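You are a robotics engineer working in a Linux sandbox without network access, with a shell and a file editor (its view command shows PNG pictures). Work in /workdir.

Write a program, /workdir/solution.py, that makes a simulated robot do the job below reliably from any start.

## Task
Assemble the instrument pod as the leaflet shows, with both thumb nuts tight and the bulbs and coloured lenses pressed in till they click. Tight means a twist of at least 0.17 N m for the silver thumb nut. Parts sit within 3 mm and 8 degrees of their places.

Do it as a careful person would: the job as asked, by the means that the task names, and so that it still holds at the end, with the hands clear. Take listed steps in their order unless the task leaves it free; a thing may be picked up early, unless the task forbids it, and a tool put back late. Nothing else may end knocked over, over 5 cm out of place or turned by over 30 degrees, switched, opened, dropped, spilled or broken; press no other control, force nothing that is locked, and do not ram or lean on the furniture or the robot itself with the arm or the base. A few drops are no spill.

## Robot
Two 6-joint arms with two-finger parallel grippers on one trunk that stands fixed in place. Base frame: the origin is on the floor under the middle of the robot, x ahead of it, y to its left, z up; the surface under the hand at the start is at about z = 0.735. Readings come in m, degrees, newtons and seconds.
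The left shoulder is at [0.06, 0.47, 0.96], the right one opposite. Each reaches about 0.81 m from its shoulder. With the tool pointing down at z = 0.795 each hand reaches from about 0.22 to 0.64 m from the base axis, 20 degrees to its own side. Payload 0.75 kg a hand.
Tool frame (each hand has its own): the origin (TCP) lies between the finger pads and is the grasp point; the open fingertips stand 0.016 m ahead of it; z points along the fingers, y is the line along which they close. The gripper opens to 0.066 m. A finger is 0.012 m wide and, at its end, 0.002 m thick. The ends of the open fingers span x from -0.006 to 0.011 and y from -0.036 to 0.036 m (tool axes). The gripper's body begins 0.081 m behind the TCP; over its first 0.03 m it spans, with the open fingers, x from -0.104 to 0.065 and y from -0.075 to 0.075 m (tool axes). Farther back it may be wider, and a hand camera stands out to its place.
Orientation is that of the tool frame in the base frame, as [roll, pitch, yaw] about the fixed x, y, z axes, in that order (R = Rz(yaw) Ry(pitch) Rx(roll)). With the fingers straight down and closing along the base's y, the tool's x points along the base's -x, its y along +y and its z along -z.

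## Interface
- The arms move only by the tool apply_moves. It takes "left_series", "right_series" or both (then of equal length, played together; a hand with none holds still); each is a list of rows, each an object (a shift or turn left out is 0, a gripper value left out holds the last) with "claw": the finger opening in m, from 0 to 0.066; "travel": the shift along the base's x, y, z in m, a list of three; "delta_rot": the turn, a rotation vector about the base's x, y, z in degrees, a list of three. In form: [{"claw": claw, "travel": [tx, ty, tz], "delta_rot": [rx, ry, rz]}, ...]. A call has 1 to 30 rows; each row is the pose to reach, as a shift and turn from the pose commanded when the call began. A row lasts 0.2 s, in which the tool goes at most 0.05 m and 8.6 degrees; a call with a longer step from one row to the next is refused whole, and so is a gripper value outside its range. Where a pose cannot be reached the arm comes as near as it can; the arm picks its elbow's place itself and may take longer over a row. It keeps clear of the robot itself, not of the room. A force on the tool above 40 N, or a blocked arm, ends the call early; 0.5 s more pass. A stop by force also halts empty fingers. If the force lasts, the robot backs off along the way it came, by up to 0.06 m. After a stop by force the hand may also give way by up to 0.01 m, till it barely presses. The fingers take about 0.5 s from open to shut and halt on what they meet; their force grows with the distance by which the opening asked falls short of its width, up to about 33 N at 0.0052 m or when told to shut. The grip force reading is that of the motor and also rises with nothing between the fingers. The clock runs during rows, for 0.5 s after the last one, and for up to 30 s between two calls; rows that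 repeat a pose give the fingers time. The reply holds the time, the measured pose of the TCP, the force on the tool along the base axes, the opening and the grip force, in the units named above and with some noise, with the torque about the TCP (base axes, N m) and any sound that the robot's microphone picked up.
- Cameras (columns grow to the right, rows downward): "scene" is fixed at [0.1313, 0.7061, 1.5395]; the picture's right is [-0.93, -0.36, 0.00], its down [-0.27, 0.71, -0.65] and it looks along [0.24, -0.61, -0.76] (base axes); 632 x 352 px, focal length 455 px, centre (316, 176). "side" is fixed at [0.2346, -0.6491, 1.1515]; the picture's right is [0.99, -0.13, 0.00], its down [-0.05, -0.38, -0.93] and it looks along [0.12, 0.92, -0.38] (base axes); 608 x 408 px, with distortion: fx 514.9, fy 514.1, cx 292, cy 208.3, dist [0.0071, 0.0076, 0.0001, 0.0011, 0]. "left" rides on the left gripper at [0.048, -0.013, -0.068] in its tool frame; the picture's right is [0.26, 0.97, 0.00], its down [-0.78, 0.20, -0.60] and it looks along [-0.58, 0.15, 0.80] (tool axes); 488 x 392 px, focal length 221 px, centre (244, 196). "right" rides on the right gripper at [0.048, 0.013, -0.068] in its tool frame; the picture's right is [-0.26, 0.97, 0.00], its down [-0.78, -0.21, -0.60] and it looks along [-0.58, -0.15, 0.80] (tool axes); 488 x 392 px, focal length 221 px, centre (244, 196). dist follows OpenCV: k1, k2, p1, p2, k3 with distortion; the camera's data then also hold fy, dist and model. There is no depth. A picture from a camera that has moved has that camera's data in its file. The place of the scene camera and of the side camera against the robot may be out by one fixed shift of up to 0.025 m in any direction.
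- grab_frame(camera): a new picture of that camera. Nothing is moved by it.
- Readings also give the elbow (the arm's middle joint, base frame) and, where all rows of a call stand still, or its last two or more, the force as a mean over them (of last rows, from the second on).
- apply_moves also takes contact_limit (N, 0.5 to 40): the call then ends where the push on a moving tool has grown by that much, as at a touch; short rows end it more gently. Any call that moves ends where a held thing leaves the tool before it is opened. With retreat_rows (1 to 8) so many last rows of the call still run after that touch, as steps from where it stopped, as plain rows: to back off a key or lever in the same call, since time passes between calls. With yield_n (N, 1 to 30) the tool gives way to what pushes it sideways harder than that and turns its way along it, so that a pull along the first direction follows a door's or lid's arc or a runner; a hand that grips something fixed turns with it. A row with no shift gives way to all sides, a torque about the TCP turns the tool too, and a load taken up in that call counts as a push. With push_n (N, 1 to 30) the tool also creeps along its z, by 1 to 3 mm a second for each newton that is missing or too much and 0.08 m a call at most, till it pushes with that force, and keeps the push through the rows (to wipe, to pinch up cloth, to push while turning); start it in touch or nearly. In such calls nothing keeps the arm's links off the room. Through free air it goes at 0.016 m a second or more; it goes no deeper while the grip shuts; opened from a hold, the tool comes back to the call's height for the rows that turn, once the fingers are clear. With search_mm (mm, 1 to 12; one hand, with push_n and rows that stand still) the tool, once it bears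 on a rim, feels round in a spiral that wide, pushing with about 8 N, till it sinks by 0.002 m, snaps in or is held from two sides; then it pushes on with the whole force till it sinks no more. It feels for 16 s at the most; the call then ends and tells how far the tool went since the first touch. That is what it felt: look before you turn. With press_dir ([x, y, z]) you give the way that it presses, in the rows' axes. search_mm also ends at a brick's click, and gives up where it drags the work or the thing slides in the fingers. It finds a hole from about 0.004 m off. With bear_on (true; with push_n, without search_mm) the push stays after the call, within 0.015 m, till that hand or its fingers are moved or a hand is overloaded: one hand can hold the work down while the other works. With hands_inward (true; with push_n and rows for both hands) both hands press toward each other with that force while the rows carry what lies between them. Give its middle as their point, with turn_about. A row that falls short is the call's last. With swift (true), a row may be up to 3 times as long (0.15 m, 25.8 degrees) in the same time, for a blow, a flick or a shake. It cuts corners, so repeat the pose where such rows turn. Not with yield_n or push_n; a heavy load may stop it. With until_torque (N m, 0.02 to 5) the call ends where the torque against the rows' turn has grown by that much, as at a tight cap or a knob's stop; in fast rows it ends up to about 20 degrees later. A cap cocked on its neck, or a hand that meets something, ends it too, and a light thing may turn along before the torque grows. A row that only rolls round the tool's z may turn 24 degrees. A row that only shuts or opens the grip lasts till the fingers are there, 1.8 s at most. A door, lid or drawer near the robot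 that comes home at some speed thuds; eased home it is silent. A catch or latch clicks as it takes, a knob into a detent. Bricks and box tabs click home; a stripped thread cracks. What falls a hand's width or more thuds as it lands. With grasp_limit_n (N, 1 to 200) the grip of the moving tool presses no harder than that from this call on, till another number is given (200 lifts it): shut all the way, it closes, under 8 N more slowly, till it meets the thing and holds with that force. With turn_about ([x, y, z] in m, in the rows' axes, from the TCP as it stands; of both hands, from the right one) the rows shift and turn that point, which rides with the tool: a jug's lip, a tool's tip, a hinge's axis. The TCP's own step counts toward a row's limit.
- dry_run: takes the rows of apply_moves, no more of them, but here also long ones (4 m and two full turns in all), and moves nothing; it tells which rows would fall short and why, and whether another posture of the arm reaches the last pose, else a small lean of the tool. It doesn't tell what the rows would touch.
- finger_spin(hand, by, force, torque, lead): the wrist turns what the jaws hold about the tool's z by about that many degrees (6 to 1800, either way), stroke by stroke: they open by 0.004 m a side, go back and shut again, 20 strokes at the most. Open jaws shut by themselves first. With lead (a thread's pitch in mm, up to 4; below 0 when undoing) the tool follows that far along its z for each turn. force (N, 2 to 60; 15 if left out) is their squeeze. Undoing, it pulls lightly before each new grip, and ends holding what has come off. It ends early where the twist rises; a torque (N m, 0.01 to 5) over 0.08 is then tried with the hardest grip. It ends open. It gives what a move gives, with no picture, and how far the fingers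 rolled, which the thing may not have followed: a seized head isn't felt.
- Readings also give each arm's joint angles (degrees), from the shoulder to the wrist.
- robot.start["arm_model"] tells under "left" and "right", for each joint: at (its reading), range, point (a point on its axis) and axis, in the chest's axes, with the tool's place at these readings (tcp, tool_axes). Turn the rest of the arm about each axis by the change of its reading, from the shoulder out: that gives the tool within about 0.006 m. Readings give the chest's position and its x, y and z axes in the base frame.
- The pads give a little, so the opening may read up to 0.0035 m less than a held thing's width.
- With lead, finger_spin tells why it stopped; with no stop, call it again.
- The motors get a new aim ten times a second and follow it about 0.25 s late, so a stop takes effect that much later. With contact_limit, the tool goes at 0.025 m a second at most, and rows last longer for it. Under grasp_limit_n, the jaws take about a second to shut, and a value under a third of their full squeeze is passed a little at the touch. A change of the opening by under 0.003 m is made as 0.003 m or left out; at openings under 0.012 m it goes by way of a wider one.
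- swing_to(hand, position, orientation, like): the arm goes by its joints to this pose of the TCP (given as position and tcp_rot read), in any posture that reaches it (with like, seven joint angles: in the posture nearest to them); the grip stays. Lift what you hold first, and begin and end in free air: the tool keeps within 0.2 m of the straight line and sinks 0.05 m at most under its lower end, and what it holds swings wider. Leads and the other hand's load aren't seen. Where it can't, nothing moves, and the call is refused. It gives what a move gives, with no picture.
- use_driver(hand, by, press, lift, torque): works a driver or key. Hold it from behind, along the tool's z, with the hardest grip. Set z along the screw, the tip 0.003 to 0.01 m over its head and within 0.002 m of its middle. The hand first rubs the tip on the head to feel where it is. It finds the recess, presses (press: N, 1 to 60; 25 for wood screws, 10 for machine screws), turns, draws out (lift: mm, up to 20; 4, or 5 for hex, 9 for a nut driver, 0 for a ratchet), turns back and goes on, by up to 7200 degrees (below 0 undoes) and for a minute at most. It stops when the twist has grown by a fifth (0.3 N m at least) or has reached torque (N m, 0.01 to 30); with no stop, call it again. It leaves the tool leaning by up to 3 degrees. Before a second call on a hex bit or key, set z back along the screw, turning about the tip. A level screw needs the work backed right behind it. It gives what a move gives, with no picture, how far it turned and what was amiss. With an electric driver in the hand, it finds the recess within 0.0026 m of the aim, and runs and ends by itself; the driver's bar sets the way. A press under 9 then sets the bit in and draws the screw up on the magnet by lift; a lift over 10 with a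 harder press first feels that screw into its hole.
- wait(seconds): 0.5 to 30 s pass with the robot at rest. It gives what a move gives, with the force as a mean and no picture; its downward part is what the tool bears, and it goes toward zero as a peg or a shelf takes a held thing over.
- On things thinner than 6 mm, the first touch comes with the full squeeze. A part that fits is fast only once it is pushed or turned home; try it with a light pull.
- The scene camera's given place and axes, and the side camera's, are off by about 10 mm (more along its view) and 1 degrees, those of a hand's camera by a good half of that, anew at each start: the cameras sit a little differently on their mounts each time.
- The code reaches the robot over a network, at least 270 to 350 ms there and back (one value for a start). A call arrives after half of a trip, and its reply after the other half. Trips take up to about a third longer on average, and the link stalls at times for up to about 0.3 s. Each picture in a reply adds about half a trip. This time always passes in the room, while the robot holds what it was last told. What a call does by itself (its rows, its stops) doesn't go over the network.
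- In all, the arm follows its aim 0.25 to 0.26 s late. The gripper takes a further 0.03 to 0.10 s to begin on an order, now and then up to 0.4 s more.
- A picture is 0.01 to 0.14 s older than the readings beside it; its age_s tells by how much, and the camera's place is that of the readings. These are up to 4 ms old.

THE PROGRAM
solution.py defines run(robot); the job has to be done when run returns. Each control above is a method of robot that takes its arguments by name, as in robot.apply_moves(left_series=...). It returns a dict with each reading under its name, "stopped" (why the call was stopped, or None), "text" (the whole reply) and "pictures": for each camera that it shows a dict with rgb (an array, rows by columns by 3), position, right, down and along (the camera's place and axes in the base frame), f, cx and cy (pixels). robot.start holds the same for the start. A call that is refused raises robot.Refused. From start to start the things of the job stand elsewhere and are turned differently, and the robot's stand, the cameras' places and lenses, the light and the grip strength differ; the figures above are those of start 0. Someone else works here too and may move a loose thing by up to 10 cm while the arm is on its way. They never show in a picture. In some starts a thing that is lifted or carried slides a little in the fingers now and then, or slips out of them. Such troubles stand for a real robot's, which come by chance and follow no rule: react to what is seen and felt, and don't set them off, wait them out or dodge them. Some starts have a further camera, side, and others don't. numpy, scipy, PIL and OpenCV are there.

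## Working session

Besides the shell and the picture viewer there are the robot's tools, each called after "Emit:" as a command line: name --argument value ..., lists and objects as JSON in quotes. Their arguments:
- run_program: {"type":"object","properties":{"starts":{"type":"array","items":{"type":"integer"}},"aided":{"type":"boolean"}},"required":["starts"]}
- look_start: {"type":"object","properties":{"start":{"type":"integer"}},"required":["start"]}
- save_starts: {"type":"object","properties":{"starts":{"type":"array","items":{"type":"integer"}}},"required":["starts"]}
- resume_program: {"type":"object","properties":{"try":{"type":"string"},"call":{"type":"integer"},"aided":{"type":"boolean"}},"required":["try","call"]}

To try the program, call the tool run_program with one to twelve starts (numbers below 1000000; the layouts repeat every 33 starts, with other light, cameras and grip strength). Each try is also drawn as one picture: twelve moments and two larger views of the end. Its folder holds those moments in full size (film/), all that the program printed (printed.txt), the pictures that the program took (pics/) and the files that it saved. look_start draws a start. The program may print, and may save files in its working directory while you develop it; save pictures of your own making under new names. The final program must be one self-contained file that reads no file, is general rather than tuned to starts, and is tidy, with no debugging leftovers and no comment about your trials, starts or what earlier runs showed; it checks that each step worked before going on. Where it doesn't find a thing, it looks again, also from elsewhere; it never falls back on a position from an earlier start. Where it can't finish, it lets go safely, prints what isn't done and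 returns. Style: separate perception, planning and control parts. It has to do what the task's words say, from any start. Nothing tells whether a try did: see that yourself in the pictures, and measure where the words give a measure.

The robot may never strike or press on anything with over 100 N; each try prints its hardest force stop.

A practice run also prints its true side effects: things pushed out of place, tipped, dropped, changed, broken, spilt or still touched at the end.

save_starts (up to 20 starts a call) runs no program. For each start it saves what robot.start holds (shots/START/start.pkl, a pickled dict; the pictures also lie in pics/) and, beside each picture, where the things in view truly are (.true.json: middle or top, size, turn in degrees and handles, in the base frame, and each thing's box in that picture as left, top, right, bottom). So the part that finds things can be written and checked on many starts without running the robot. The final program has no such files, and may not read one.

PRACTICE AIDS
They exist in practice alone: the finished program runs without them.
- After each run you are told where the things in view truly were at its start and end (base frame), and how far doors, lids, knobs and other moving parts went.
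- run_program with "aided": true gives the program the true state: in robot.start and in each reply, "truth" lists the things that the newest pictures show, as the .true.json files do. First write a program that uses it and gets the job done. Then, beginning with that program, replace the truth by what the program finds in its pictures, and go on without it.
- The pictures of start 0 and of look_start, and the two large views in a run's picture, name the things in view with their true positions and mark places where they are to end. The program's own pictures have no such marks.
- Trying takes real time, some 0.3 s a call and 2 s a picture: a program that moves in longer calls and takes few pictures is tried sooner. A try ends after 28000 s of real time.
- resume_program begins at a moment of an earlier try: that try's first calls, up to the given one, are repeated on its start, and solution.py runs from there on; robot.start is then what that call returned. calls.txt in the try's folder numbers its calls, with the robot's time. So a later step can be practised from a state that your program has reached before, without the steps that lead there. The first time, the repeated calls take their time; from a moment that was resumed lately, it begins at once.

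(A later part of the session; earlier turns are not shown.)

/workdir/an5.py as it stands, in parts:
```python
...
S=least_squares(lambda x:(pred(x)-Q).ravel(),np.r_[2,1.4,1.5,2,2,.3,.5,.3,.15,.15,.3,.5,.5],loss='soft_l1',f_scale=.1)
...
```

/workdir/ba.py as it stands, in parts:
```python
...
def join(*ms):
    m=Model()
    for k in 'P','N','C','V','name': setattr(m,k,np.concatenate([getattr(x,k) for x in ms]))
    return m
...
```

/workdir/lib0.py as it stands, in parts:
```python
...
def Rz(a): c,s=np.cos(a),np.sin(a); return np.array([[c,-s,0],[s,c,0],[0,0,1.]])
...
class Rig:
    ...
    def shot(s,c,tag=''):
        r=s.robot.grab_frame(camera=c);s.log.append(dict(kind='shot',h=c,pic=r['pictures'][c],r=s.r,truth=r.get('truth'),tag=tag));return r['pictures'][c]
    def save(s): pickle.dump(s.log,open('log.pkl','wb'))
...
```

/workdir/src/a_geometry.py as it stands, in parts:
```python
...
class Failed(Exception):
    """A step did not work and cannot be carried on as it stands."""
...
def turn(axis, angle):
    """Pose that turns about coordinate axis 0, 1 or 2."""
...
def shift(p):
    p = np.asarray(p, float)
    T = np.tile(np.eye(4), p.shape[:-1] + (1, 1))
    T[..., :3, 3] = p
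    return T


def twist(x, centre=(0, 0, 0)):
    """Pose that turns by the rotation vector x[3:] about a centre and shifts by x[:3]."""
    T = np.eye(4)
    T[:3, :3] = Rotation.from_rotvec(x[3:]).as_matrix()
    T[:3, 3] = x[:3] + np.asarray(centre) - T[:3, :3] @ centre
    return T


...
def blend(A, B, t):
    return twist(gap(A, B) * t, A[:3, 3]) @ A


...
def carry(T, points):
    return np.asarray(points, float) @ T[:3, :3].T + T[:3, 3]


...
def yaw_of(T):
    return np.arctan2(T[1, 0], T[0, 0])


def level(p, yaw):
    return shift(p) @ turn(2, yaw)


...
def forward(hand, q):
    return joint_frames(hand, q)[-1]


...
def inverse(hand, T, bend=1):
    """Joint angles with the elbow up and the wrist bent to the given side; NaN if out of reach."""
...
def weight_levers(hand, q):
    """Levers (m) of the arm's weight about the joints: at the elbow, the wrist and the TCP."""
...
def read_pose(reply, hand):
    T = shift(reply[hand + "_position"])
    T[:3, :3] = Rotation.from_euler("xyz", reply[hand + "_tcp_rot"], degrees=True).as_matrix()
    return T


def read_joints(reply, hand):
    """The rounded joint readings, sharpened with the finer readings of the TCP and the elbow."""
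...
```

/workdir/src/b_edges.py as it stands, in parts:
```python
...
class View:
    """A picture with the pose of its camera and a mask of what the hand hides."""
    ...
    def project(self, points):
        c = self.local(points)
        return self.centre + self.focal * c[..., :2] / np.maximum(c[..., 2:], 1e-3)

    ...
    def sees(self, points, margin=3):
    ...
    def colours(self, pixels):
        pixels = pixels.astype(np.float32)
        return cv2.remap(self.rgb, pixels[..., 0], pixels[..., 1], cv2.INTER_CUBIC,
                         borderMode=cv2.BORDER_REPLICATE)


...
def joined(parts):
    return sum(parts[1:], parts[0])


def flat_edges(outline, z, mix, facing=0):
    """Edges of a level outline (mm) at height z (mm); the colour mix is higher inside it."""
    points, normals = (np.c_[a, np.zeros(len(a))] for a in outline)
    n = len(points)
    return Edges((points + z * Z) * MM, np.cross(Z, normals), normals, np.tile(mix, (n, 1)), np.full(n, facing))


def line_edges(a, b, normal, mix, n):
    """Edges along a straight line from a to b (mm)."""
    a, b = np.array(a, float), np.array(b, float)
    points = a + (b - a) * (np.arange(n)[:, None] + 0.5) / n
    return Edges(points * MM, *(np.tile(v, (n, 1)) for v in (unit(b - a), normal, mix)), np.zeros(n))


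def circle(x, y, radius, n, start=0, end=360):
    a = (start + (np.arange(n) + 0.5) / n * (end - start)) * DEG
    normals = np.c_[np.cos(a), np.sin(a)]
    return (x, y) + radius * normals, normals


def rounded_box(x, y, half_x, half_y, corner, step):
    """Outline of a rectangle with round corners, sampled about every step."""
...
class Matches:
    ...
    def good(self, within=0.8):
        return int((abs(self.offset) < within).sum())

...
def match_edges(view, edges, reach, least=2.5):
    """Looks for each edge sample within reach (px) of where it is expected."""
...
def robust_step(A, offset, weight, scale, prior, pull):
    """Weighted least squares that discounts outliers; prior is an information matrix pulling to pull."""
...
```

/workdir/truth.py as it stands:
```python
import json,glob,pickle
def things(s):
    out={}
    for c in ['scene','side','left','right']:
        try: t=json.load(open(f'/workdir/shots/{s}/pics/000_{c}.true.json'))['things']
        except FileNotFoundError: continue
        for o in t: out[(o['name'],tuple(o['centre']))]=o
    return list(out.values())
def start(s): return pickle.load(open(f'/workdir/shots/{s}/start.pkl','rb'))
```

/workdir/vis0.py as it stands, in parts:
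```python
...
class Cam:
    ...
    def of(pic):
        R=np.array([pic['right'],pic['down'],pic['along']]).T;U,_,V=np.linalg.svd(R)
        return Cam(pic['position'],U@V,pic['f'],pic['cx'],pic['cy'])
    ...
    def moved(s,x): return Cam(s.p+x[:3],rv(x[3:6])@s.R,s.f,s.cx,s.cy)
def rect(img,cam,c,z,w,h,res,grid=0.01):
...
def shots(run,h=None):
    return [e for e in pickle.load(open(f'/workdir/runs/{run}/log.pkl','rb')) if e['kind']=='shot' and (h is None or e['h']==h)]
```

View /workdir/v/a.png

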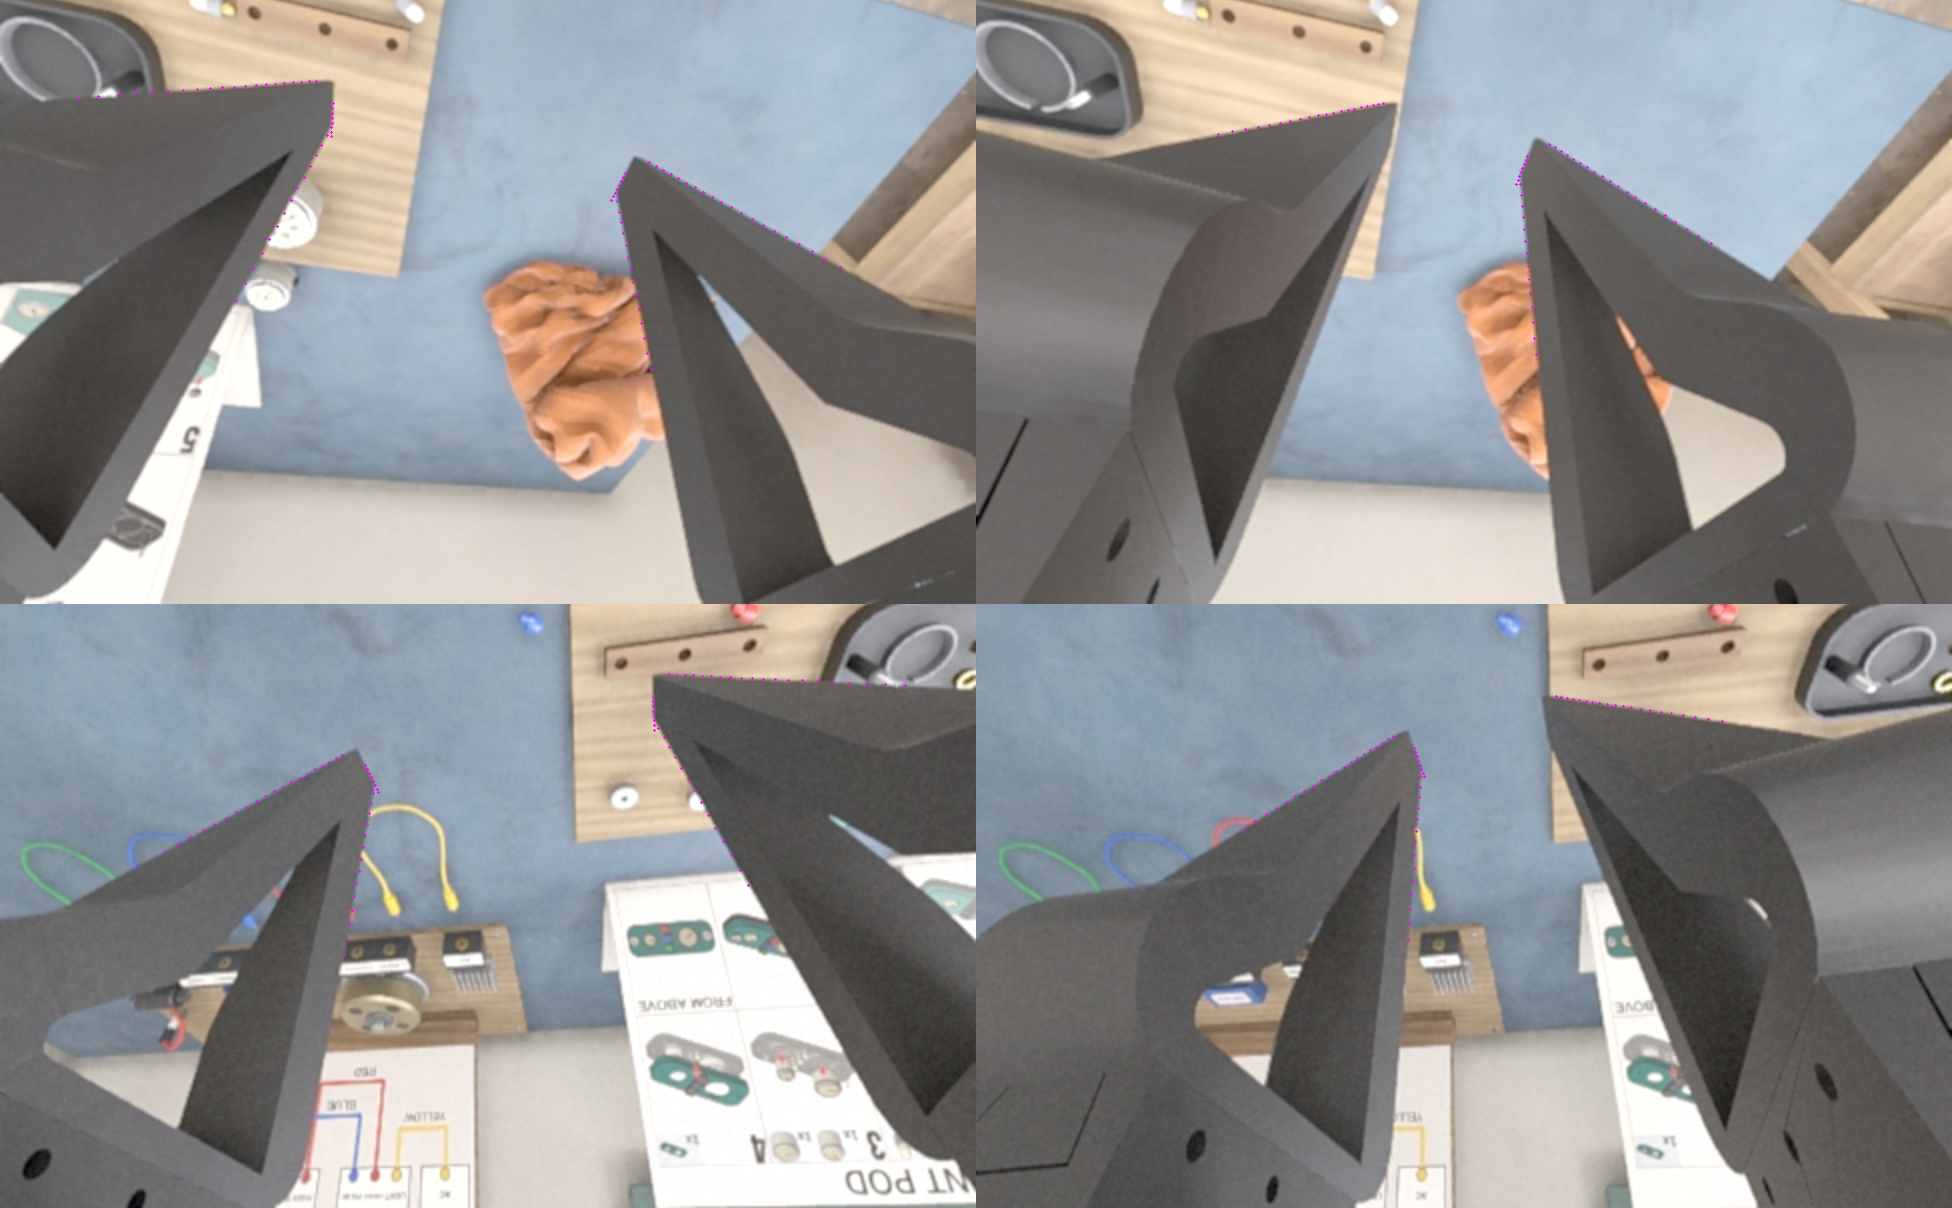

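```bash
cd /workdir
cat an5.py; cat solution.py; python3 -c "
import pickle;S=pickle.load(open('S.pkl','rb'));print({k:round(float(v),2) for k,v in S.items()})"; sed -n 1,40p runs/007_start9/printed.txt | cut -c1-200
```

```text
from lib0 import *
from scipy.optimize import least_squares
rows=[]
for s in (2,5,7,9):
    D=pickle.load(open(f'runs/006_start{s}/D.pkl','rb'));g=-1
    for h,hold,u,q,q0 in D:
        if hold=='swing': g+=1;k=0;continue
        k+=1
        p,R,pts,ax=chain(h,q);f=lambda j,x:np.dot(np.cross(x-pts[j],[0,0,-1.]),ax[j])
        rows.append((s,h,g,hold,np.degrees(u),np.degrees(q),np.degrees(q0),[f(1,pts[2]),f(1,pts[3]),f(1,p),f(2,pts[3]),f(2,p),f(3,p),f(4,p)],jac(h,q),k))
U,Q,Q0,LV,J,K=[np.array([r[k] for r in rows]) for k in(4,5,6,7,8,9)];H=np.array([r[3] for r in rows])
def pred(x):
    z=np.zeros(len(U));s=np.c_[z,x[0]*LV[:,0]+x[1]*LV[:,1],x[2]*LV[:,3],x[3]*LV[:,5],x[4]*LV[:,6],z]
    d=x[5:11]+np.c_[z,x[11]*LV[:,1],x[12]*LV[:,3],z,z,z]
    return np.clip(Q0,U+s-d,U+s+d)
S=least_squares(lambda x:(pred(x)-Q).ravel(),np.r_[2,1.4,1.5,2,2,.3,.5,.3,.15,.15,.3,.5,.5],loss='soft_l1',f_scale=.1)
print(S.x);E=Q-pred(S.x);print('rms',E.std(0));print(np.corrcoef(E.T))
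C=np.einsum('nij,nj->ni',J,np.radians(E));print('cart mm',C[:,:3].std(0)*1000,np.degrees(C[:,3:].std(0)))
print('by k',np.array([E[K==k].std(0) for k in(1,2,3,5,8,11,14)]))
print('by hold',np.array([E[H==k].std(0) for k in(1,2,4)]))
i=np.nonzero(K>2)[0];print('autocorr',[round(np.corrcoef(E[i,j],E[i-1,j])[0,1],2) for j in range(6)],[round(np.corrcoef(E[i,j],E[i-2,j])[0,1],2) for j in range(6)])
X=np.c_[U-Q0,np.ones(len(U))];c=np.linalg.lstsq(X,E,rcond=None)[0];print(c.T,(E-X@c).std(0))
for k in range(14): print(H[k],(U-Q0)[k].round(2),(Q-Q0)[k].round(2),E[k].round(2))
print('---')
PU=np.array([fk(r[1],np.radians(r[4]))[0] for r in rows])*1000
mv=(abs(Q-Q0)>.1)[:,:3].all(1);print(mv.sum())
for ax in range(3):
    Ds=1/np.linspace(.15,1.2,4000);pw=np.array([abs(np.mean(C[mv,ax]*1000*np.exp(2j*np.pi*PU[mv,ax]/d))) for d in Ds])
    print(ax,Ds[pw.argmax()],pw.max(),np.median(pw),np.percentile(C[mv,ax]*1000,[1,10,25,50,75,90,99]))
step=np.linalg.norm(np.einsum('nij,nj->ni',J,np.radians(U-Q0+[0,1.1,.4,0,0,0]))[:,:3],axis=1)*1000
for a,b in((0,8),(8,12),(12,17),(17,50)):
    m=(step>a)&(step<b);print(a,b,m.sum(),C[m,:3].std(0)*1000,np.degrees(C[m,3:].std(0)))
for s in(2,5,7,9):
    m=np.array([r[0]==s for r in rows]);print(s,C[m,:3].std(0)*1000,np.degrees(C[m,3:].std(0)))
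L=pickle.load(open('runs/005_start0/log.pkl','rb'))
for k in list(range(66,77))+list(range(88,99))+list(range(110,121)):
    e=L[k];p,R=pread(e['r'],'left');print(k,((e['cmd'][0]-L[66]['cmd'][0])*1000).round(1),((p-e['cmd'][0])*1000).round(1),np.degrees(lg(R@e['cmd'][1].T)).round(2),np.degrees(qbest(e['r'],'left')).round(2))
import sys; sys.path.insert(0,'/workdir')
from lib0 import *
def run(robot):
    g=Rig(robot);h='left';D=[]
    def swing(h,p,R):
        g.r=robot.swing_to(hand=h,position=list(map(float,p)),orientation=Rot.from_matrix(R).as_euler('xyz',degrees=True).tolist());g.cmd[h]=(np.array(p),R)
    try:
        g.go('right',[.3,-.36,1.],DOWN)
        p=np.array([.36,.12,.88]);R=orient(-45);g.go(h,p,R);swing(h,p,R);q=ik(h,p,R)
        for A,n in[(0,1),(.5,1),(1,1),(2,1),(4,1),(8,1),(16,1),(2,4),(4,4),(8,4),(16,4),(4,16),(16,16)]:
            Q=[];F=[]
            for k in range(10):
                q1=q.copy();q1[0]+=A/460*(1 if k%2==0 else -1)
                g.rows(h,[fk(h,q+(q1-q)*min(1,(i+1)/n)) for i in range(n+2)]);q=q1
                Q.append(np.degrees(qbest(g.r,h)));f=np.array(g.r['left_mean force']);F.append(Rz(-q[0])@f)
            Q=np.array(Q);F=np.array(F)
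            print(A,n,'dq rms',np.sqrt(((Q[2:]-Q[:-2])**2).mean(0)/2).round(3),'dF',np.sqrt(((F[2:]-F[:-2])**2).mean(0)/2).round(2),'waist',np.diff(Q[:,0])[:4].round(2))
    finally: g.save()
{'hx': 43.0, 'rc': 26.81, 'rimz': 17.34, 'rimw': 2.99, 'by': 45.03, 'bro': 30.67, 'bri': 28.25, 'bz': 11.69, 'sy': -53.03, 'sro': 21.67, 'sri': 19.26, 'sz': 11.7, 'ky': -7.96, 'kdx': 25.04, 'kro': 7.26, 'kri': 4.68, 'kz': 10.43, 'fhx': 43.13, 'fhy': 112.0, 'frc': 27.11, 'fz': 18.4, 'fby': 44.91, 'fbr': 26.41, 'fsy': -52.98, 'fsr': 17.25, 'fty': 95.18, 'ftr': 3.18, 'fky': -8.04, 'fkdx': 25.0, 'fro': 9.53, 'fri': 6.43, 'fhr': 4.61, 'fbz': 28.74, 'barx': 38.58, 'bary': 10.16, 'fx': 117.07, 'fy': 0.01, 'bx': 19.83, 'bhx': 144.44, 'bhy': 300.0, 'th': 10.0, 'r1x': -65.03, 'r1y': 225.23, 'r2x': -25.1, 'r2y': -220.18, 'rdy': 45.16, 'rhr': 4.18, 'rz': 9.87, 'r2hr': 4.83, 'rhx': 10.0, 'rhy': 50.0}
0 1 dq rms [0.018 0.023 0.046 0.016 0.022 0.026] dF [0.28 0.26 0.23] waist [-0.01 -0.01 -0.01 -0.01]
0.5 1 dq rms [0.011 0.042 0.055 0.023 0.054 0.03 ] dF [0.77 0.16 0.18] waist [ 0.01 -0.01 -0.   -0.03]
1 1 dq rms [0.008 0.007 0.016 0.008 0.044 0.036] dF [1.65 0.21 0.09] waist [-0.03  0.    0.    0.  ]
2 1 dq rms [0.007 0.019 0.018 0.006 0.022 0.002] dF [0.57 0.15 0.16] waist [0.01 0.01 0.01 0.  ]
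4 1 dq rms [0.003 0.008 0.017 0.003 0.055 0.001] dF [0.53 0.22 0.28] waist [-0.01 -0.    0.    0.01]
8 1 dq rms [0.059 0.015 0.044 0.029 0.168 0.041] dF [1.71 0.21 0.31] waist [-0.59  0.53 -0.53  0.66]
16 1 dq rms [0.069 0.024 0.072 0.037 0.225 0.08 ] dF [2.81 0.18 0.39] waist [-1.58  1.8  -1.71  1.73]
2 4 dq rms [0.024 0.019 0.028 0.023 0.043 0.021] dF [1.47 0.19 0.19] waist [-0.01 -0.01 -0.01 -0.02]
4 4 dq rms [0.024 0.021 0.054 0.026 0.261 0.054] dF [1.63 0.16 0.2 ] waist [ 0.    0.   -0.    0.01]
8 4 dq rms [0.052 0.035 0.056 0.026 0.102 0.014] dF [1.16 0.22 0.23] waist [-0.49  0.33 -0.33  0.41]
16 4 dq rms [0.058 0.028 0.053 0.034 0.144 0.024] dF [1.48 0.19 0.32] waist [-1.52  1.5  -1.48  1.48]
4 16 dq rms [0.01  0.01  0.052 0.009 0.11  0.025] dF [2.2  0.28 0.26] waist [ 0.   -0.    0.    0.02]
16 16 dq rms [0.086 0.021 0.054 0.134 0.145 0.077] dF [1.93 0.25 0.38] waist [-1.41  1.43 -1.46  1.52]
```

```bash
cd /workdir; python3 - <<'E'
from vis0 import *
from truth import *
out=[]
for s in (0,2,5,9,14,17,24,28,20,13,26,30):
    st=start(s);b=[t for t in things(s) if 'board' in t['name']][0];yaw=np.radians(b['yaw']+90);c=np.array(b['centre'])
    pic=st['pictures']['scene'];cam=Cam.of(pic);Q=Rz(-yaw);o=c-Rz(yaw)@[.02,0,0];o[2]=.745
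    cam=Cam(Q@(cam.p-o),Q@cam.R,cam.f,cam.cx,cam.cy)
    r=rect(pic['rgb'],cam,(.12,0),-.01,1.2,.7,.0025,.1);cv2.putText(r,str(s),(5,20),0,.6,(255,255,0));out.append(r)
Image.fromarray(np.vstack([np.hstack(out[i:i+4]) for i in(0,4,8)])).save('v/a.png')
E
```

```text
(no output)
```

View /workdir/v/a.png

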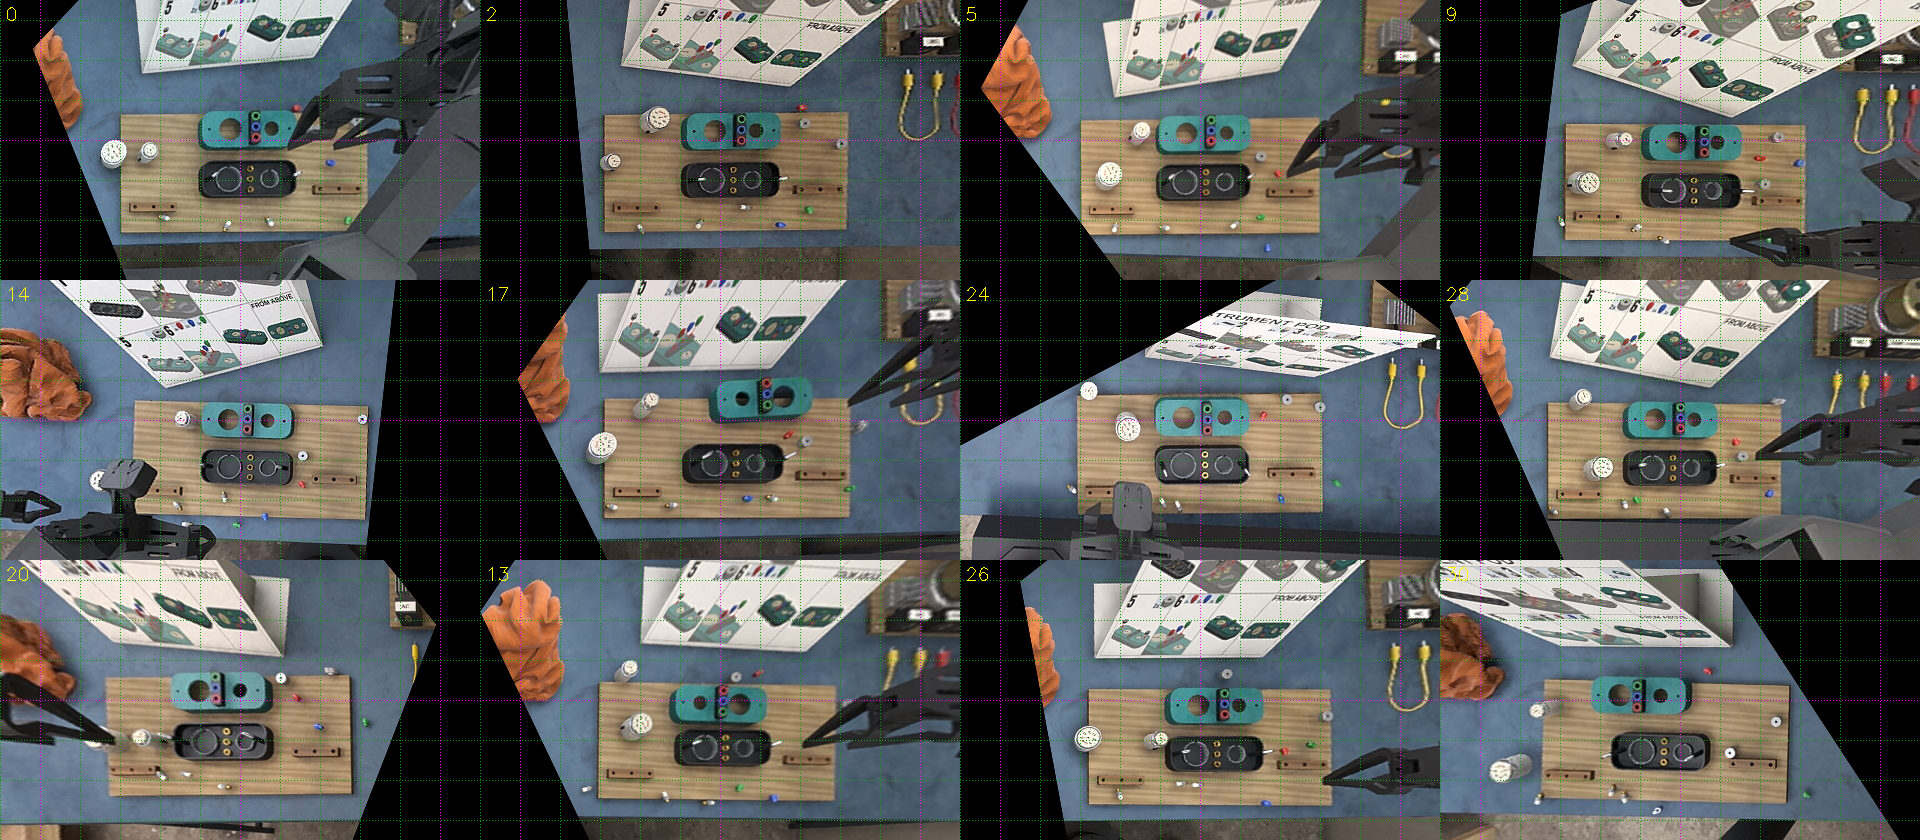

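```bash
cd /workdir; cat > src/c_shapes.py <<'E'


# ======================================================================================
# Perception: shapes (mm). The world frame lies on top of the parts board, under the pod's usual
# place: x runs across the board toward the leaflet, y along it toward the speedometer's ring.
# ======================================================================================

TABLE_Z = -10 * MM
BOARD = (20, 0, 144.5, 300)
RACKS = ((-65, 225, 4.2), (-25, -220, 4.8))
RACK_HALF = (10, 60)
SOCKETS = ((25, -8), (0, -8), (-25, -8))
STUDS = ((0, 95), (0, -95))
GAUGE_RINGS = ((45, 28.3, 30.7), (-53, 19.3, 21.7))
FASCIA_HOLES = ((45, 26.4), (-53, 17.2))
POD_OUTLINE = (0, 0, 43, 112, 27)
POD_RIM = 17.3
SOCKET_TOP = 10.4
STUD_TOP = 50
FASCIA_TOP = 18.4
BAR = (0, -8, 38.6, 10.2)
BAR_TOP = 28.7
COLLARS = {"green": (25, GREEN), "blue": (0, BLUE), "red": (-25, RED)}

FINGER_HULL = np.array([(x, y, z) for z, y, xs in (
    (16, 0, (-1.3, 8.4)), (16, 1.8, (-1.3, 8.4)), (-24, 3.9, (-15.5, 22.7)), (-24, 19.2, (-10, 17)),
    (-48, 6, (-25, 32)), (-48, 30, (-22, 29)), (-68, 8, (-13, 20)), (-68, 32, (-13, 20))) for x in xs])


def board_edges():
    outline = rounded_box(*BOARD, 4, 14)
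    parts = [flat_edges(outline, 0, WARM, -1), flat_edges(outline, TABLE_Z / MM, WARM, 1)]
    for x, y, hole in RACKS:
        parts += [flat_edges(circle(x, y + dy, hole, 10), 10, -LIGHT) for dy in (-45, 0, 45)]
    return joined(parts)


def pod_edges(sockets=True, rings=(0, 1)):
    """The pod back, with those sockets and gauge rings that are still in sight."""
    outline, on_wood = rounded_box(*POD_OUTLINE, 6), np.array([-0.8, -0.4, 0.4])
    parts = [flat_edges(outline, POD_RIM, on_wood, -1), flat_edges(outline, 0, on_wood, 1),
             flat_edges(rounded_box(0, 0, 40, 109, 24, 6), POD_RIM, -LIGHT)]
    for y, inner, outer in (GAUGE_RINGS[k] for k in rings):
        parts += [flat_edges(circle(0, y, outer, 28, 20, 340), 11.7, LIGHT),
                  flat_edges(circle(0, y, inner, 28, 20, 340), 11.7, -LIGHT)]
    for x, y in SOCKETS if sockets else ():
        parts += [flat_edges(circle(x, y, 7.25, 16), SOCKET_TOP, LIGHT),
                  flat_edges(circle(x, y, 4.7, 10), SOCKET_TOP, -LIGHT, 1)]
    return joined(parts)


def fascia_edges():
    bar = rounded_box(*BAR, 4, 6)
    parts = [flat_edges(rounded_box(*POD_OUTLINE, 6), FASCIA_TOP, GREEN, -1),
             flat_edges(rounded_box(*POD_OUTLINE, 6), 0, GREEN, 1),
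             flat_edges(bar, BAR_TOP, -GREEN, -1), flat_edges(bar, FASCIA_TOP, -GREEN, 1)]
    parts += [flat_edges(circle(0, y, r, 28), FASCIA_TOP, -GREEN) for y, r in FASCIA_HOLES]
    parts += [flat_edges(circle(x, y, 3.2, 8), FASCIA_TOP, -LIGHT) for x, y in STUDS]
    for x, mix in COLLARS.values():
        parts += [flat_edges(circle(x, BAR[1], 9.5, 16), BAR_TOP, mix),
                  flat_edges(circle(x, BAR[1], 6.4, 12), BAR_TOP, -mix)]
    return joined(parts)


def finger_edges(opening):
    """The outlines of both fingertips in the tool frame, as the hand's camera sees them when wide open."""
    parts = []
    for side in (1, -1):
        for a, b, normal, n in (((8.7, 2.46, 14.4), (16.54, 19.18, -24), X, 20),
                                ((7.5, 0, 15.6), (-0.5, 0, 15.6), Z, 8),
                                ((-1.78, 0.1, 14.4), (-15.51, 3.89, -24), -X, 14)):
            a, b = ((np.array(p) + opening / MM / 2 * Y) * (1, side, 1) for p in (a, b))
            parts.append(line_edges(a, b, normal, -LIGHT, n))
    return joined(parts)


def finger_corners(opening):
    """The corners (m) of each finger in the tool frame."""
    return [(FINGER_HULL * MM + opening / 2 * Y) * (1, side, 1) for side in (1, -1)]


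def silhouette(view, solids, grow=0):
    """Mask of convex solids, each given by its corners."""
    mask = np.zeros(view.rgb.shape[:2], np.uint8)
    for corners in solids:
        uv = np.clip(view.project(corners), -2e4, 2e4)
        cv2.fillConvexPoly(mask, cv2.convexHull(np.round(uv).astype(np.int32)), 1)
    return cv2.dilate(mask, np.ones((2 * grow + 1,) * 2, np.uint8)) > 0


BOARD_EDGES = board_edges()
FASCIA_EDGES = fascia_edges()
E
cat > src/d_calibration.py <<'E'


# ======================================================================================
# Perception: top views, fitting a shape to pictures, and calibration of the arms
# ======================================================================================

@dataclass
class Grid:
    """A top view of the world: rows run along x and columns along y."""
    x: tuple
    y: tuple
    step: float

    def points(self, z):
        x, y = np.meshgrid(np.arange(*self.x, self.step), np.arange(*self.y, self.step), indexing="ij")
        return np.stack([x, y, np.full_like(x, z)], -1)

    def place(self, row, column):
        return np.array([self.x[0] + row * self.step, self.y[0] + column * self.step])


def top_view(view, grid, z):
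    """The picture laid on the plane at height z, and how sharply it shows each cell (0 if not at all)."""
    points = grid.points(z)
    ray = view.eye - points
    distance = np.linalg.norm(ray, axis=-1)
    sharpness = view.sees(points) * np.maximum(ray[..., 2] / distance - 0.4, 0) / distance ** 2
    return view.colours(np.clip(view.project(points), -1, 2000)), sharpness


def mosaic(views, grid, z, feature):
    """A feature of the colours, averaged over the pictures on the plane at height z."""
    total = weight = 0
    for view in views:
        rgb, sharpness = top_view(view, grid, z)
        total, weight = total + feature(rgb) * sharpness[..., None], weight + sharpness
    return (total / (weight[..., None] + 1e-6)).astype(np.float32)


def box_distance(points, x, y, half_x, half_y, corner=0):
    """Signed distance (mm) of points (m) from a level rectangle with round corners (mm)."""
    d = abs(points[..., :2] / MM - (x, y)) - (half_x - corner, half_y - corner)
    return np.linalg.norm(np.maximum(d, 0), axis=-1) + np.minimum(d.max(-1), 0) - corner


def best_placement(image, grid, pattern, radius, yaws):
    """The level pose at which a pattern (a function of points in its own frame) matches a top view best."""
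    n = int(radius / grid.step)
    span = (-n * grid.step, (n + 0.5) * grid.step)
    local = Grid(span, span, grid.step).points(0)
    padded = cv2.copyMakeBorder(image, n, n, n, n, cv2.BORDER_CONSTANT)
    best = (-np.inf, None)
    for yaw in yaws:
        template = pattern(carry(turn(2, -yaw), local)).astype(np.float32)
        score = cv2.matchTemplate(padded, template, cv2.TM_CCORR) / abs(template).sum()
        cell = np.unravel_index(score.argmax(), score.shape)
        if score[cell] > best[0]:
            best = (score[cell], level([*grid.place(*cell), 0], yaw))
    return best


def ramp(value, low, high):
    return np.clip((value - low) / (high - low), 0, 1)


def warmth(rgb):
    return (rgb[..., 0] - rgb[..., 2]) / (rgb[..., 0] + rgb[..., 2] + 20)


def find_board(views, height):
    """Rough pose of the wooden board, with the dark pod on it, on the blue table."""
    wood = np.median(np.concatenate([v.rgb[~v.hidden & (warmth(v.rgb) > 0.1)] for v in views]) @ LIGHT)

    def feature(rgb):
        dark = ramp(rgb @ LIGHT / wood, 0.6, 0.45)
        return np.stack([(2 * ramp(warmth(rgb), 0, -0.1) - 1) * (1 - dark), dark], -1)

    def pattern(p):
        d = box_distance(p, *BOARD)
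        bare = (d < 0) & (box_distance(p, 58, 0, 105, 115) > 0)
        return np.stack([(d > 0) * (d < 40) - 1.0 * bare, 1.5 * (box_distance(p, *POD_OUTLINE) < 0) - bare], -1)

    grid = Grid((0.1, 0.8), (-0.6, 0.6), 0.004)
    score, pose = best_placement(mosaic(views, grid, height, feature), grid, pattern, 0.38,
                                 np.arange(-16, 17, 2) * DEG)
    return shift(height * Z) @ pose if score > 0.15 else None


def spread(metres, radians):
    """Information matrix of a pose that is known to within these lengths and angles."""
    return np.diag(np.r_[np.broadcast_to(metres, 3), np.broadcast_to(radians, 3)] ** -2.0)


def fit_shape(views, edges_for, pose, prior, reaches):
    """Moves a shape until its edges lie on those in the pictures; edges_for(view, pose) gives them."""
    start, found = pose, []
    for reach in reaches:
        found = [match_edges(v, edges_for(v, pose), reach) for v in views]
        centre = pose[:3, 3]
        step, information = robust_step(
            np.vstack([m.rows(centre) for m in found]), np.concatenate([m.offset for m in found]),
            np.concatenate([m.weight for m in found]), reach / 4, prior, gap(pose, start))
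        pose = twist(step, centre) @ pose
    return Fit(pose, information, sum(m.good() for m in found), sum(m.expected for m in found))


@dataclass
class Fit:
    pose: np.ndarray
    information: np.ndarray
    good: int
    expected: int

    @property
    def share(self):
        return self.good / max(self.expected, 1)


def rigid(edges):
    return lambda view, pose: edges.moved(pose)


def fit_camera(view, pod, pod_pose, prior, reaches):
    """The camera's pose from the edges of the board and of the pod, which may have slid on it."""
    start, view = view.pose, View(**vars(view))
    for k, reach in enumerate(reaches):
        fixed, loose = match_edges(view, BOARD_EDGES, reach), match_edges(view, pod.moved(pod_pose), reach)
        A = np.block([[-fixed.rows(view.eye), np.zeros((len(fixed.index), 3))],
                      [-loose.rows(view.eye), loose.rows(pod_pose[:3, 3])[:, [0, 1, 5]]]])
        hold = np.zeros((9, 9))
        hold[:6, :6] = prior
        hold[6:, 6:] = np.diag(np.array([1 * MM, 1 * MM, 0.5 * DEG]) ** -2.0) * (1 if reach > 3 else 0.01)
        step, information = robust_step(A, np.r_[fixed.offset, loose.offset], np.r_[fixed.weight, loose.weight],
                                        reach / 4, hold, np.r_[gap(view.pose, start), 0, 0, 0])
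        view.pose = twist(step[:6], view.eye) @ view.pose
        pod_pose = twist(np.r_[step[6:8], 0, 0, 0, step[8]], pod_pose[:3, 3]) @ pod_pose
    slide = information[:6, 6:]
    own = information[:6, :6] - slide @ np.linalg.solve(information[6:, 6:] + hold[6:, 6:], slide.T)
    return Fit(view.pose, own, fixed.good() + loose.good(), fixed.expected + loose.expected)


class Calibration:
    """Where one hand and its camera truly are, given the joint readings.

    The unknowns are the camera's seat on the hand (6), an offset for each joint (6), the give of four
    joints under the arm's weight and the shift of the arm's base (3).
    """
    UNCERTAINTY = np.r_[[7 * MM] * 3, [1 * DEG] * 3, np.array([4, 1, 1, 3, 3, 3]) * DEG, [1.5 * DEG] * 4,
                        [30 * MM] * 3]
    SCATTER = np.linalg.inv(spread(0.3 * MM, 0.06 * DEG))

    def __init__(self, hand, mount):
        self.hand, self.nominal_mount, self.base = hand, mount, np.eye(4)
        self.x = np.zeros(len(self.UNCERTAINTY))
        self.sightings = []

    def offsets(self, q, x):
        give = weight_levers(self.hand, q)[..., 1:] * x[12:16]
        return x[6:12] + np.pad(give, [(0, 0)] * (give.ndim - 1) + [(1, 1)])

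    def tool(self, q, x=None):
        x = self.x if x is None else x
        return self.base @ shift(x[16:]) @ forward(self.hand, q + self.offsets(q, x))

    def mount(self, x=None):
        return twist((self.x if x is None else x)[:6], self.nominal_mount[:3, 3]) @ self.nominal_mount

    def joints(self, T, bend):
        """The joint readings at which the tool truly has the pose T."""
        q = inverse(self.hand, inv(self.base @ shift(self.x[16:])) @ T, bend)
        return q - self.offsets(q - self.x[6:12], self.x)

    def add(self, q, fit):
        """Takes in a fitted camera pose: in the world at the joint readings q, or on the hand if q is None."""
        information = fit.information @ np.linalg.inv(np.eye(6) + self.SCATTER @ fit.information)
        values, vectors = np.linalg.eigh((information + information.T) / 2)
        self.sightings.append((q, fit.pose, np.sqrt(np.maximum(values, 0))[:, None] * vectors.T))
        for _ in range(3):
            errors = self.errors(self.x)
            weight = 1 / np.sqrt(1 + (errors ** 2).sum(1, keepdims=True) / max(25, np.median((errors ** 2).sum(1))))
            steps = np.diag(self.UNCERTAINTY * 1e-4)
            J = np.stack([((self.errors(self.x + s) - errors) * weight).ravel() * 1e4 for s in steps], 1)
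            self.x = self.x - self.UNCERTAINTY * np.linalg.solve(
                J.T @ J + np.eye(len(self.x)), J.T @ (errors * weight).ravel() + self.x / self.UNCERTAINTY)

    def errors(self, x):
        in_world = np.array([q is not None for q, _, _ in self.sightings])
        tools = np.tile(np.eye(4), (len(in_world), 1, 1))
        if in_world.any():
            tools[in_world] = self.tool(np.array([q for q, _, _ in self.sightings if q is not None]), x)
        cameras, seen = tools @ self.mount(x), np.array([pose for _, pose, _ in self.sightings])
        turns = Rotation.from_matrix((cameras @ inv(seen))[:, :3, :3]).as_rotvec()
        gaps = np.hstack([cameras[:, :3, 3] - seen[:, :3, 3], turns])
        return np.einsum("nij,nj->ni", np.array([w for _, _, w in self.sightings]), gaps)


def fit_mount(view, opening):
    """The camera's pose on the hand, from a view (posed in the tool frame) of the open fingertips."""
    fit = fit_shape([view], rigid(finger_edges(opening)), np.eye(4), spread(10 * MM, 2 * DEG),
                    (24, 18, 12, 8, 5, 3, 2, 2))
    pose = inv(fit.pose) @ view.pose
    lever = np.eye(6)
    lever[:3, 3:] = np.cross(np.eye(3), pose[:3, 3])
    return Fit(pose, lever.T @ fit.information @ lever, fit.good, fit.expected)
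E
cat > src/g_control.py <<'E'


# ======================================================================================
# Control: the arms
# ======================================================================================

class Link:
    """The robot and its latest readings."""

    def __init__(self, robot):
        self.robot, self.reply = robot, robot.start

    def call(self, control, **arguments):
        try:
            self.reply = getattr(self.robot, control)(**arguments)
        except self.robot.Refused as refusal:
            raise Failed(f"{control} was refused: {refusal}") from None
        return self.reply


def camera_pose(picture):
    U, _, V = np.linalg.svd(np.array([picture["right"], picture["down"], picture["along"]]).T)
    T = shift(picture["position"])
    T[:3, :3] = U @ V
    return T


def sag(hand, q):
    """How far the arm's weight draws each joint from its command."""
    L = weight_levers(hand, q)
    return np.array([0, 1.63 * L[0] + 1.76 * L[1], 2.0 * L[2], 3.5 * L[3], 1.95 * L[4], 0]) * DEG


def slack(hand, q):
    """How far a joint's command has to lead before the joint overcomes its friction."""
    return np.array([0.28, 0.1 + 1.365 * abs(weight_levers(hand, q)[1]), 0.42, 0.12, 0.11, 0.26]) * DEG


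class Arm:
    """One arm, moved in true world poses: makes up for its calibration errors, sag and friction."""
    ROW_SHIFT, ROW_TURN, ROWS = 0.047, 8.2 * DEG, 30

    def __init__(self, link, hand):
        self.link, self.hand = link, hand
        start = read_pose(link.reply, hand)
        self.calibration = Calibration(hand, inv(start) @ camera_pose(link.reply["pictures"][hand]))
        self.aim = None

    @property
    def q(self):
        return read_joints(self.link.reply, self.hand)

    @property
    def pose(self):
        return self.calibration.tool(self.q)

    @property
    def bend(self):
        return 1 if self.q[4] + self.calibration.x[10] >= 0 else -1

    @property
    def opening(self):
        return self.link.reply[self.hand + "_gripper_width"]

    def look(self):
        picture = self.link.robot.grab_frame(camera=self.hand)["pictures"][self.hand]
        view = View(picture["rgb"].astype(np.float32), picture["f"],
                    np.array([picture["cx"], picture["cy"]]) - 0.5, self.calibration.mount())
        view.hidden = silhouette(view, finger_corners(self.opening), 4)
        view.pose = self.pose @ view.pose
        return view

    def anchor(self):
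        """Makes the commanded pose known again, after a call that has changed it by itself."""
        q = self.q
        T = forward(self.hand, q - sag(self.hand, q))
        self.link.call("swing_to", hand=self.hand, position=T[:3, 3].tolist(),
                       orientation=Rotation.from_matrix(T[:3, :3]).as_euler("xyz", degrees=True).tolist(),
                       like=self.link.reply[self.hand + "_joint angles"])
        self.aim = T

    def command(self, commands, claw=None, **options):
        """Sends joint commands as rows, with further rows wherever a step would be too long."""
        if self.aim is None:
            self.anchor()
        poses = [self.aim]
        for T in forward(self.hand, np.array(commands)):
            step, last = gap(poses[-1], T), poses[-1]
            n = int(max(np.linalg.norm(step[:3]) / self.ROW_SHIFT, np.linalg.norm(step[3:]) / self.ROW_TURN)) + 1
            poses += [blend(last, T, (k + 1) / n) for k in range(n)]
        for batch in np.array_split(np.array(poses[1:]), (len(poses) - 2) // self.ROWS + 1):
            steps = [gap(self.aim, T) for T in batch]
            rows = [{"travel": s[:3].tolist(), "delta_rot": (s[3:] / DEG).tolist()} for s in steps]
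            if claw is not None:
                rows = [{**row, "claw": float(claw)} for row in rows]
            reply = self.link.call("apply_moves", **{self.hand + "_series": rows}, **options)
            self.aim = None if reply["stopped"] or "out of reach" in reply["text"] else batch[-1]
            if self.aim is None:
                return False
        return True

    def follow(self, path, claw=None, dwell=1, **options):
        """Leads the joints along a path of readings, ahead of their friction, and lets them rest at its end."""
        path = np.vstack([self.q, path])
        heading = np.zeros(6)
        commands = []
        for before, q in zip(path, path[1:]):
            heading = np.where(abs(q - before) > 0.004 * DEG, np.sign(q - before), heading)
            commands.append(q - sag(self.hand, q) + heading * slack(self.hand, q))
        commands += commands[-1:] * dwell + [path[-1] - sag(self.hand, path[-1])]
        return self.command(commands, claw, **options)

    def swing(self, q, claw=None):
        """Goes through free air, straight in joint space."""
        start = self.q
        poses = forward(self.hand, np.linspace(start, q, 13))
        steps = np.array([gap(a, b) for a, b in zip(poses, poses[1:])])
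        rows = 12 * max(np.linalg.norm(steps[:, :3], axis=1).max() / 0.04,
                        np.linalg.norm(steps[:, 3:], axis=1).max() / (7.5 * DEG))
        share = np.r_[np.linspace(0, 1 - 0.4 / (rows + 1), int(rows) + 2)[1:], 1]
        if not self.follow(start + share[:, None] * (q - start), claw, dwell=0):
            raise Failed(f"the {self.hand} arm was stopped on its way: {self.link.reply['stopped']}")

    def grip(self, opening, **options):
        q = self.q
        if self.aim is None:
            self.anchor()
        row = {"claw": float(opening)}
        self.link.call("apply_moves", **{self.hand + "_series": [row]}, **options)
E
cat > build.py <<'E'
import glob,sys
code=''.join(open(f).read() for f in sorted(glob.glob('/workdir/src/[a-z]_*.py')))
open('/workdir/core.py','w').write(code)
if len(sys.argv)>1: open('/workdir/solution.py','w').write(code if sys.argv[1]=='final' else code+'\n'+open('/workdir/devkit.py').read()+'\n'+open(sys.argv[1]).read())
E
python3 build.py; cat > t2.py <<'E'
from core import *
import vis0,pickle,time
from PIL import Image
np.set_printoptions(precision=2,suppress=True,linewidth=170)
M2=pickle.load(open('M2.pkl','rb'));tiles=[]
for (run,h),Mt in M2.items():
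    E=[e for e in vis0.shots(run,h) if not e['tag']];t0=time.time()
    cal=Calibration(h,inv(read_pose(E[0]['r'],h))@camera_pose(E[0]['pic']))
    def view(e):
        p=e['pic'];v=View(p['rgb'].astype(np.float32),p['f'],np.array([243.5,195.5]),cal.mount());v.hidden=silhouette(v,finger_corners(.066),4);v.pose=cal.tool(read_joints(e['r'],h))@v.pose;return v
    v=view(E[0]);v.rgb=np.max([e['pic']['rgb'] for e in E[:3]],0).astype(np.float32);v.pose=cal.mount();v.hidden=None
    f=fit_mount(v,.066);cal.add(None,f);print(run,h,'mount',f.share,gap(Mt,f.pose)/np.repeat([MM,DEG],3),gap(cal.nominal_mount,f.pose)/np.repeat([MM,DEG],3))
    B=find_board([view(e) for e in E[:3]],.745);print(' board',B[:3,3],yaw_of(B)/DEG,time.time()-t0);cal.base=inv(B)
    out=[]
    for k,e in enumerate(E[:12]):
        v=view(e);f=fit_camera(v,pod_edges(),np.eye(4),spread(20*MM,4*DEG),(20,14,10,7,5,3,2,2))
        g=gap(v.pose,f.pose);out.append('%.2f/%.1f/%.1f'%(f.share,np.linalg.norm(g[:3])/MM,np.linalg.norm(g[3:])/DEG))
        if f.share>.5: cal.add(read_joints(e['r'],h),f)
    print(' ',*out);print('  x',cal.x/np.r_[[MM]*3,[DEG]*13,[MM]*3],time.time()-t0);print('  mount',gap(Mt,cal.mount())/np.repeat([MM,DEG],3))
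    o=v.rgb.astype(np.uint8).copy();o[v.hidden,0]=120;tiles.append(o)
Image.fromarray(np.hstack(tiles[:4])).save('v/a.png')
E
python3 t2.py
```

```text
004_start4 left mount 1.0 [ 0.14 -0.21 -0.03 -0.1  -0.12 -0.05] [ 0.59  0.39 -4.62 -0.05  0.17 -0.16]
 board [ 0.42 -0.03  0.74] 4.0 0.34276294708251953
  0.38/44.7/3.4 0.39/25.4/2.0 0.23/20.3/4.5 0.28/24.4/4.3 0.38/47.8/3.6 0.37/12.8/3.4 0.57/3.0/3.9 0.42/3.8/0.6 0.38/31.5/2.0 0.38/37.0/1.4 0.31/7.7/1.5 0.34/21.0/5.4
  x [  0.6    0.43  -4.61  -0.03   0.17  -0.15   1.03   0.19   0.2    1.23   2.06  -1.74   0.24   0.13   0.    -0.    -3.48 -11.81   4.64] 0.6287672519683838
  mount [ 0.15 -0.17 -0.03 -0.08 -0.13 -0.04]
004_start4 right mount 1.0 [ 0.08  0.19  0.06  0.07 -0.06  0.04] [-0.17 -4.06 -6.51  0.27 -0.1   0.05]
 board [0.4  0.02 0.74] -6.0 0.32674241065979004
  0.94/24.8/4.4 0.91/3.8/0.1 0.92/2.3/0.1 0.94/1.0/0.1 0.92/0.5/0.0 0.88/1.7/0.3 0.91/1.6/0.3 0.96/2.3/0.4 0.90/7.9/0.3 0.89/2.6/0.3 0.91/0.9/0.1 0.92/0.4/0.1
  x [ -0.7   -4.09  -6.58   0.17   0.04  -0.01  -4.82   0.3   -0.57  -3.48  -2.8   -4.43   0.53  -0.41  -0.02  -0.03 -69.88  37.55  -0.22] 0.9403324127197266
  mount [-0.46  0.16 -0.01 -0.03  0.07 -0.02]
004_start1 left mount 1.0 [ 0.08 -0.17  0.08 -0.07 -0.12 -0.06] [ 0.31 -4.53  2.24 -0.13 -0.15  0.28]
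 board [ 0.38 -0.04  0.74] 2.0 0.33457446098327637
  0.92/19.3/2.5 0.93/1.6/0.1 0.89/2.2/0.2 0.88/1.1/0.1 0.93/1.3/0.1 0.88/0.6/0.1 1.00/1.5/0.4 0.98/0.6/0.1 0.93/1.4/0.0 0.93/1.7/0.1 0.95/1.8/0.3 0.94/0.5/0.0
  x [  0.1   -4.59   2.21  -0.11  -0.11   0.29   2.59   0.38  -0.56  -2.14   1.6    2.41  -0.28  -0.24   0.04  -0.12   1.06 -18.74   0.12] 0.960451602935791
  mount [-0.13 -0.23  0.05 -0.05 -0.08 -0.04]
004_start1 right mount 1.0 [ 0.15 -0.02  0.06 -0.03 -0.16 -0.01] [-3.05  3.    7.34  0.07 -0.28  0.15]
 board [ 0.35 -0.01  0.74] 2.0 0.3380098342895508
  0.99/26.2/4.1 0.94/1.8/0.5 0.94/0.9/0.2 0.94/0.6/0.2 0.92/0.9/0.1 0.94/3.9/0.8 0.93/0.6/0.1 0.93/1.1/0.3 0.92/0.8/0.2 0.92/0.9/0.1 0.93/0.7/0.2 0.87/1.2/0.2
  x [-3.39  3.12  7.31  0.13 -0.19  0.19  2.83  0.07  0.17 -3.21  0.48  1.48  0.06  0.64 -0.12 -0.03  3.87 11.05 -1.16] 0.9826622009277344
  mount [-0.19  0.11  0.03  0.03 -0.06  0.02]
004_start13 left mount 1.0 [ 0.05 -0.37 -0.11 -0.19 -0.03 -0.07] [  0.85   1.59 -10.78   0.02   0.04  -0.12]
 board [0.42 0.02 0.74] 2.0 0.3458547592163086
  0.88/11.2/2.9 0.91/2.1/0.2 0.88/1.2/0.2 0.87/0.6/0.2 0.92/0.6/0.1 0.88/0.9/0.1 0.94/0.6/0.3 0.95/1.3/0.2 0.88/0.8/0.1 0.88/1.3/0.2 0.87/0.6/0.1 0.91/0.9/0.2
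  x [  0.79   1.76 -10.8    0.2    0.04  -0.02   2.81   0.21  -0.11  -2.06   0.51   1.29  -0.2   -0.09  -0.11   0.03  -5.67 -11.13   0.64] 0.987541675567627
  mount [-0.01 -0.2  -0.13 -0.02 -0.02  0.03]
004_start13 right mount 1.0 [-0.01  0.28  0.04  0.12 -0.01  0.06] [  1.6    1.26 -11.12  -0.14  -0.46  -0.29]
 board [0.42 0.01 0.74] -2.0 0.33803725242614746
  0.88/8.9/3.6 0.87/0.7/0.3 0.90/1.1/0.1 0.91/0.6/0.1 0.89/0.3/0.1 0.87/2.6/0.5 0.91/2.1/0.2 0.93/3.6/0.6 0.85/16.5/3.5 0.85/0.7/0.4 0.88/0.6/0.1 0.88/0.5/0.1
  x [  1.41   0.94 -11.18  -0.29  -0.42  -0.38  -2.78   0.14  -0.89   2.22  -0.54  -0.42   0.32  -0.6    0.02   0.06 -15.27   3.75  -0.52] 0.9807028770446777
  mount [-0.2  -0.03 -0.03 -0.03  0.02 -0.02]
```

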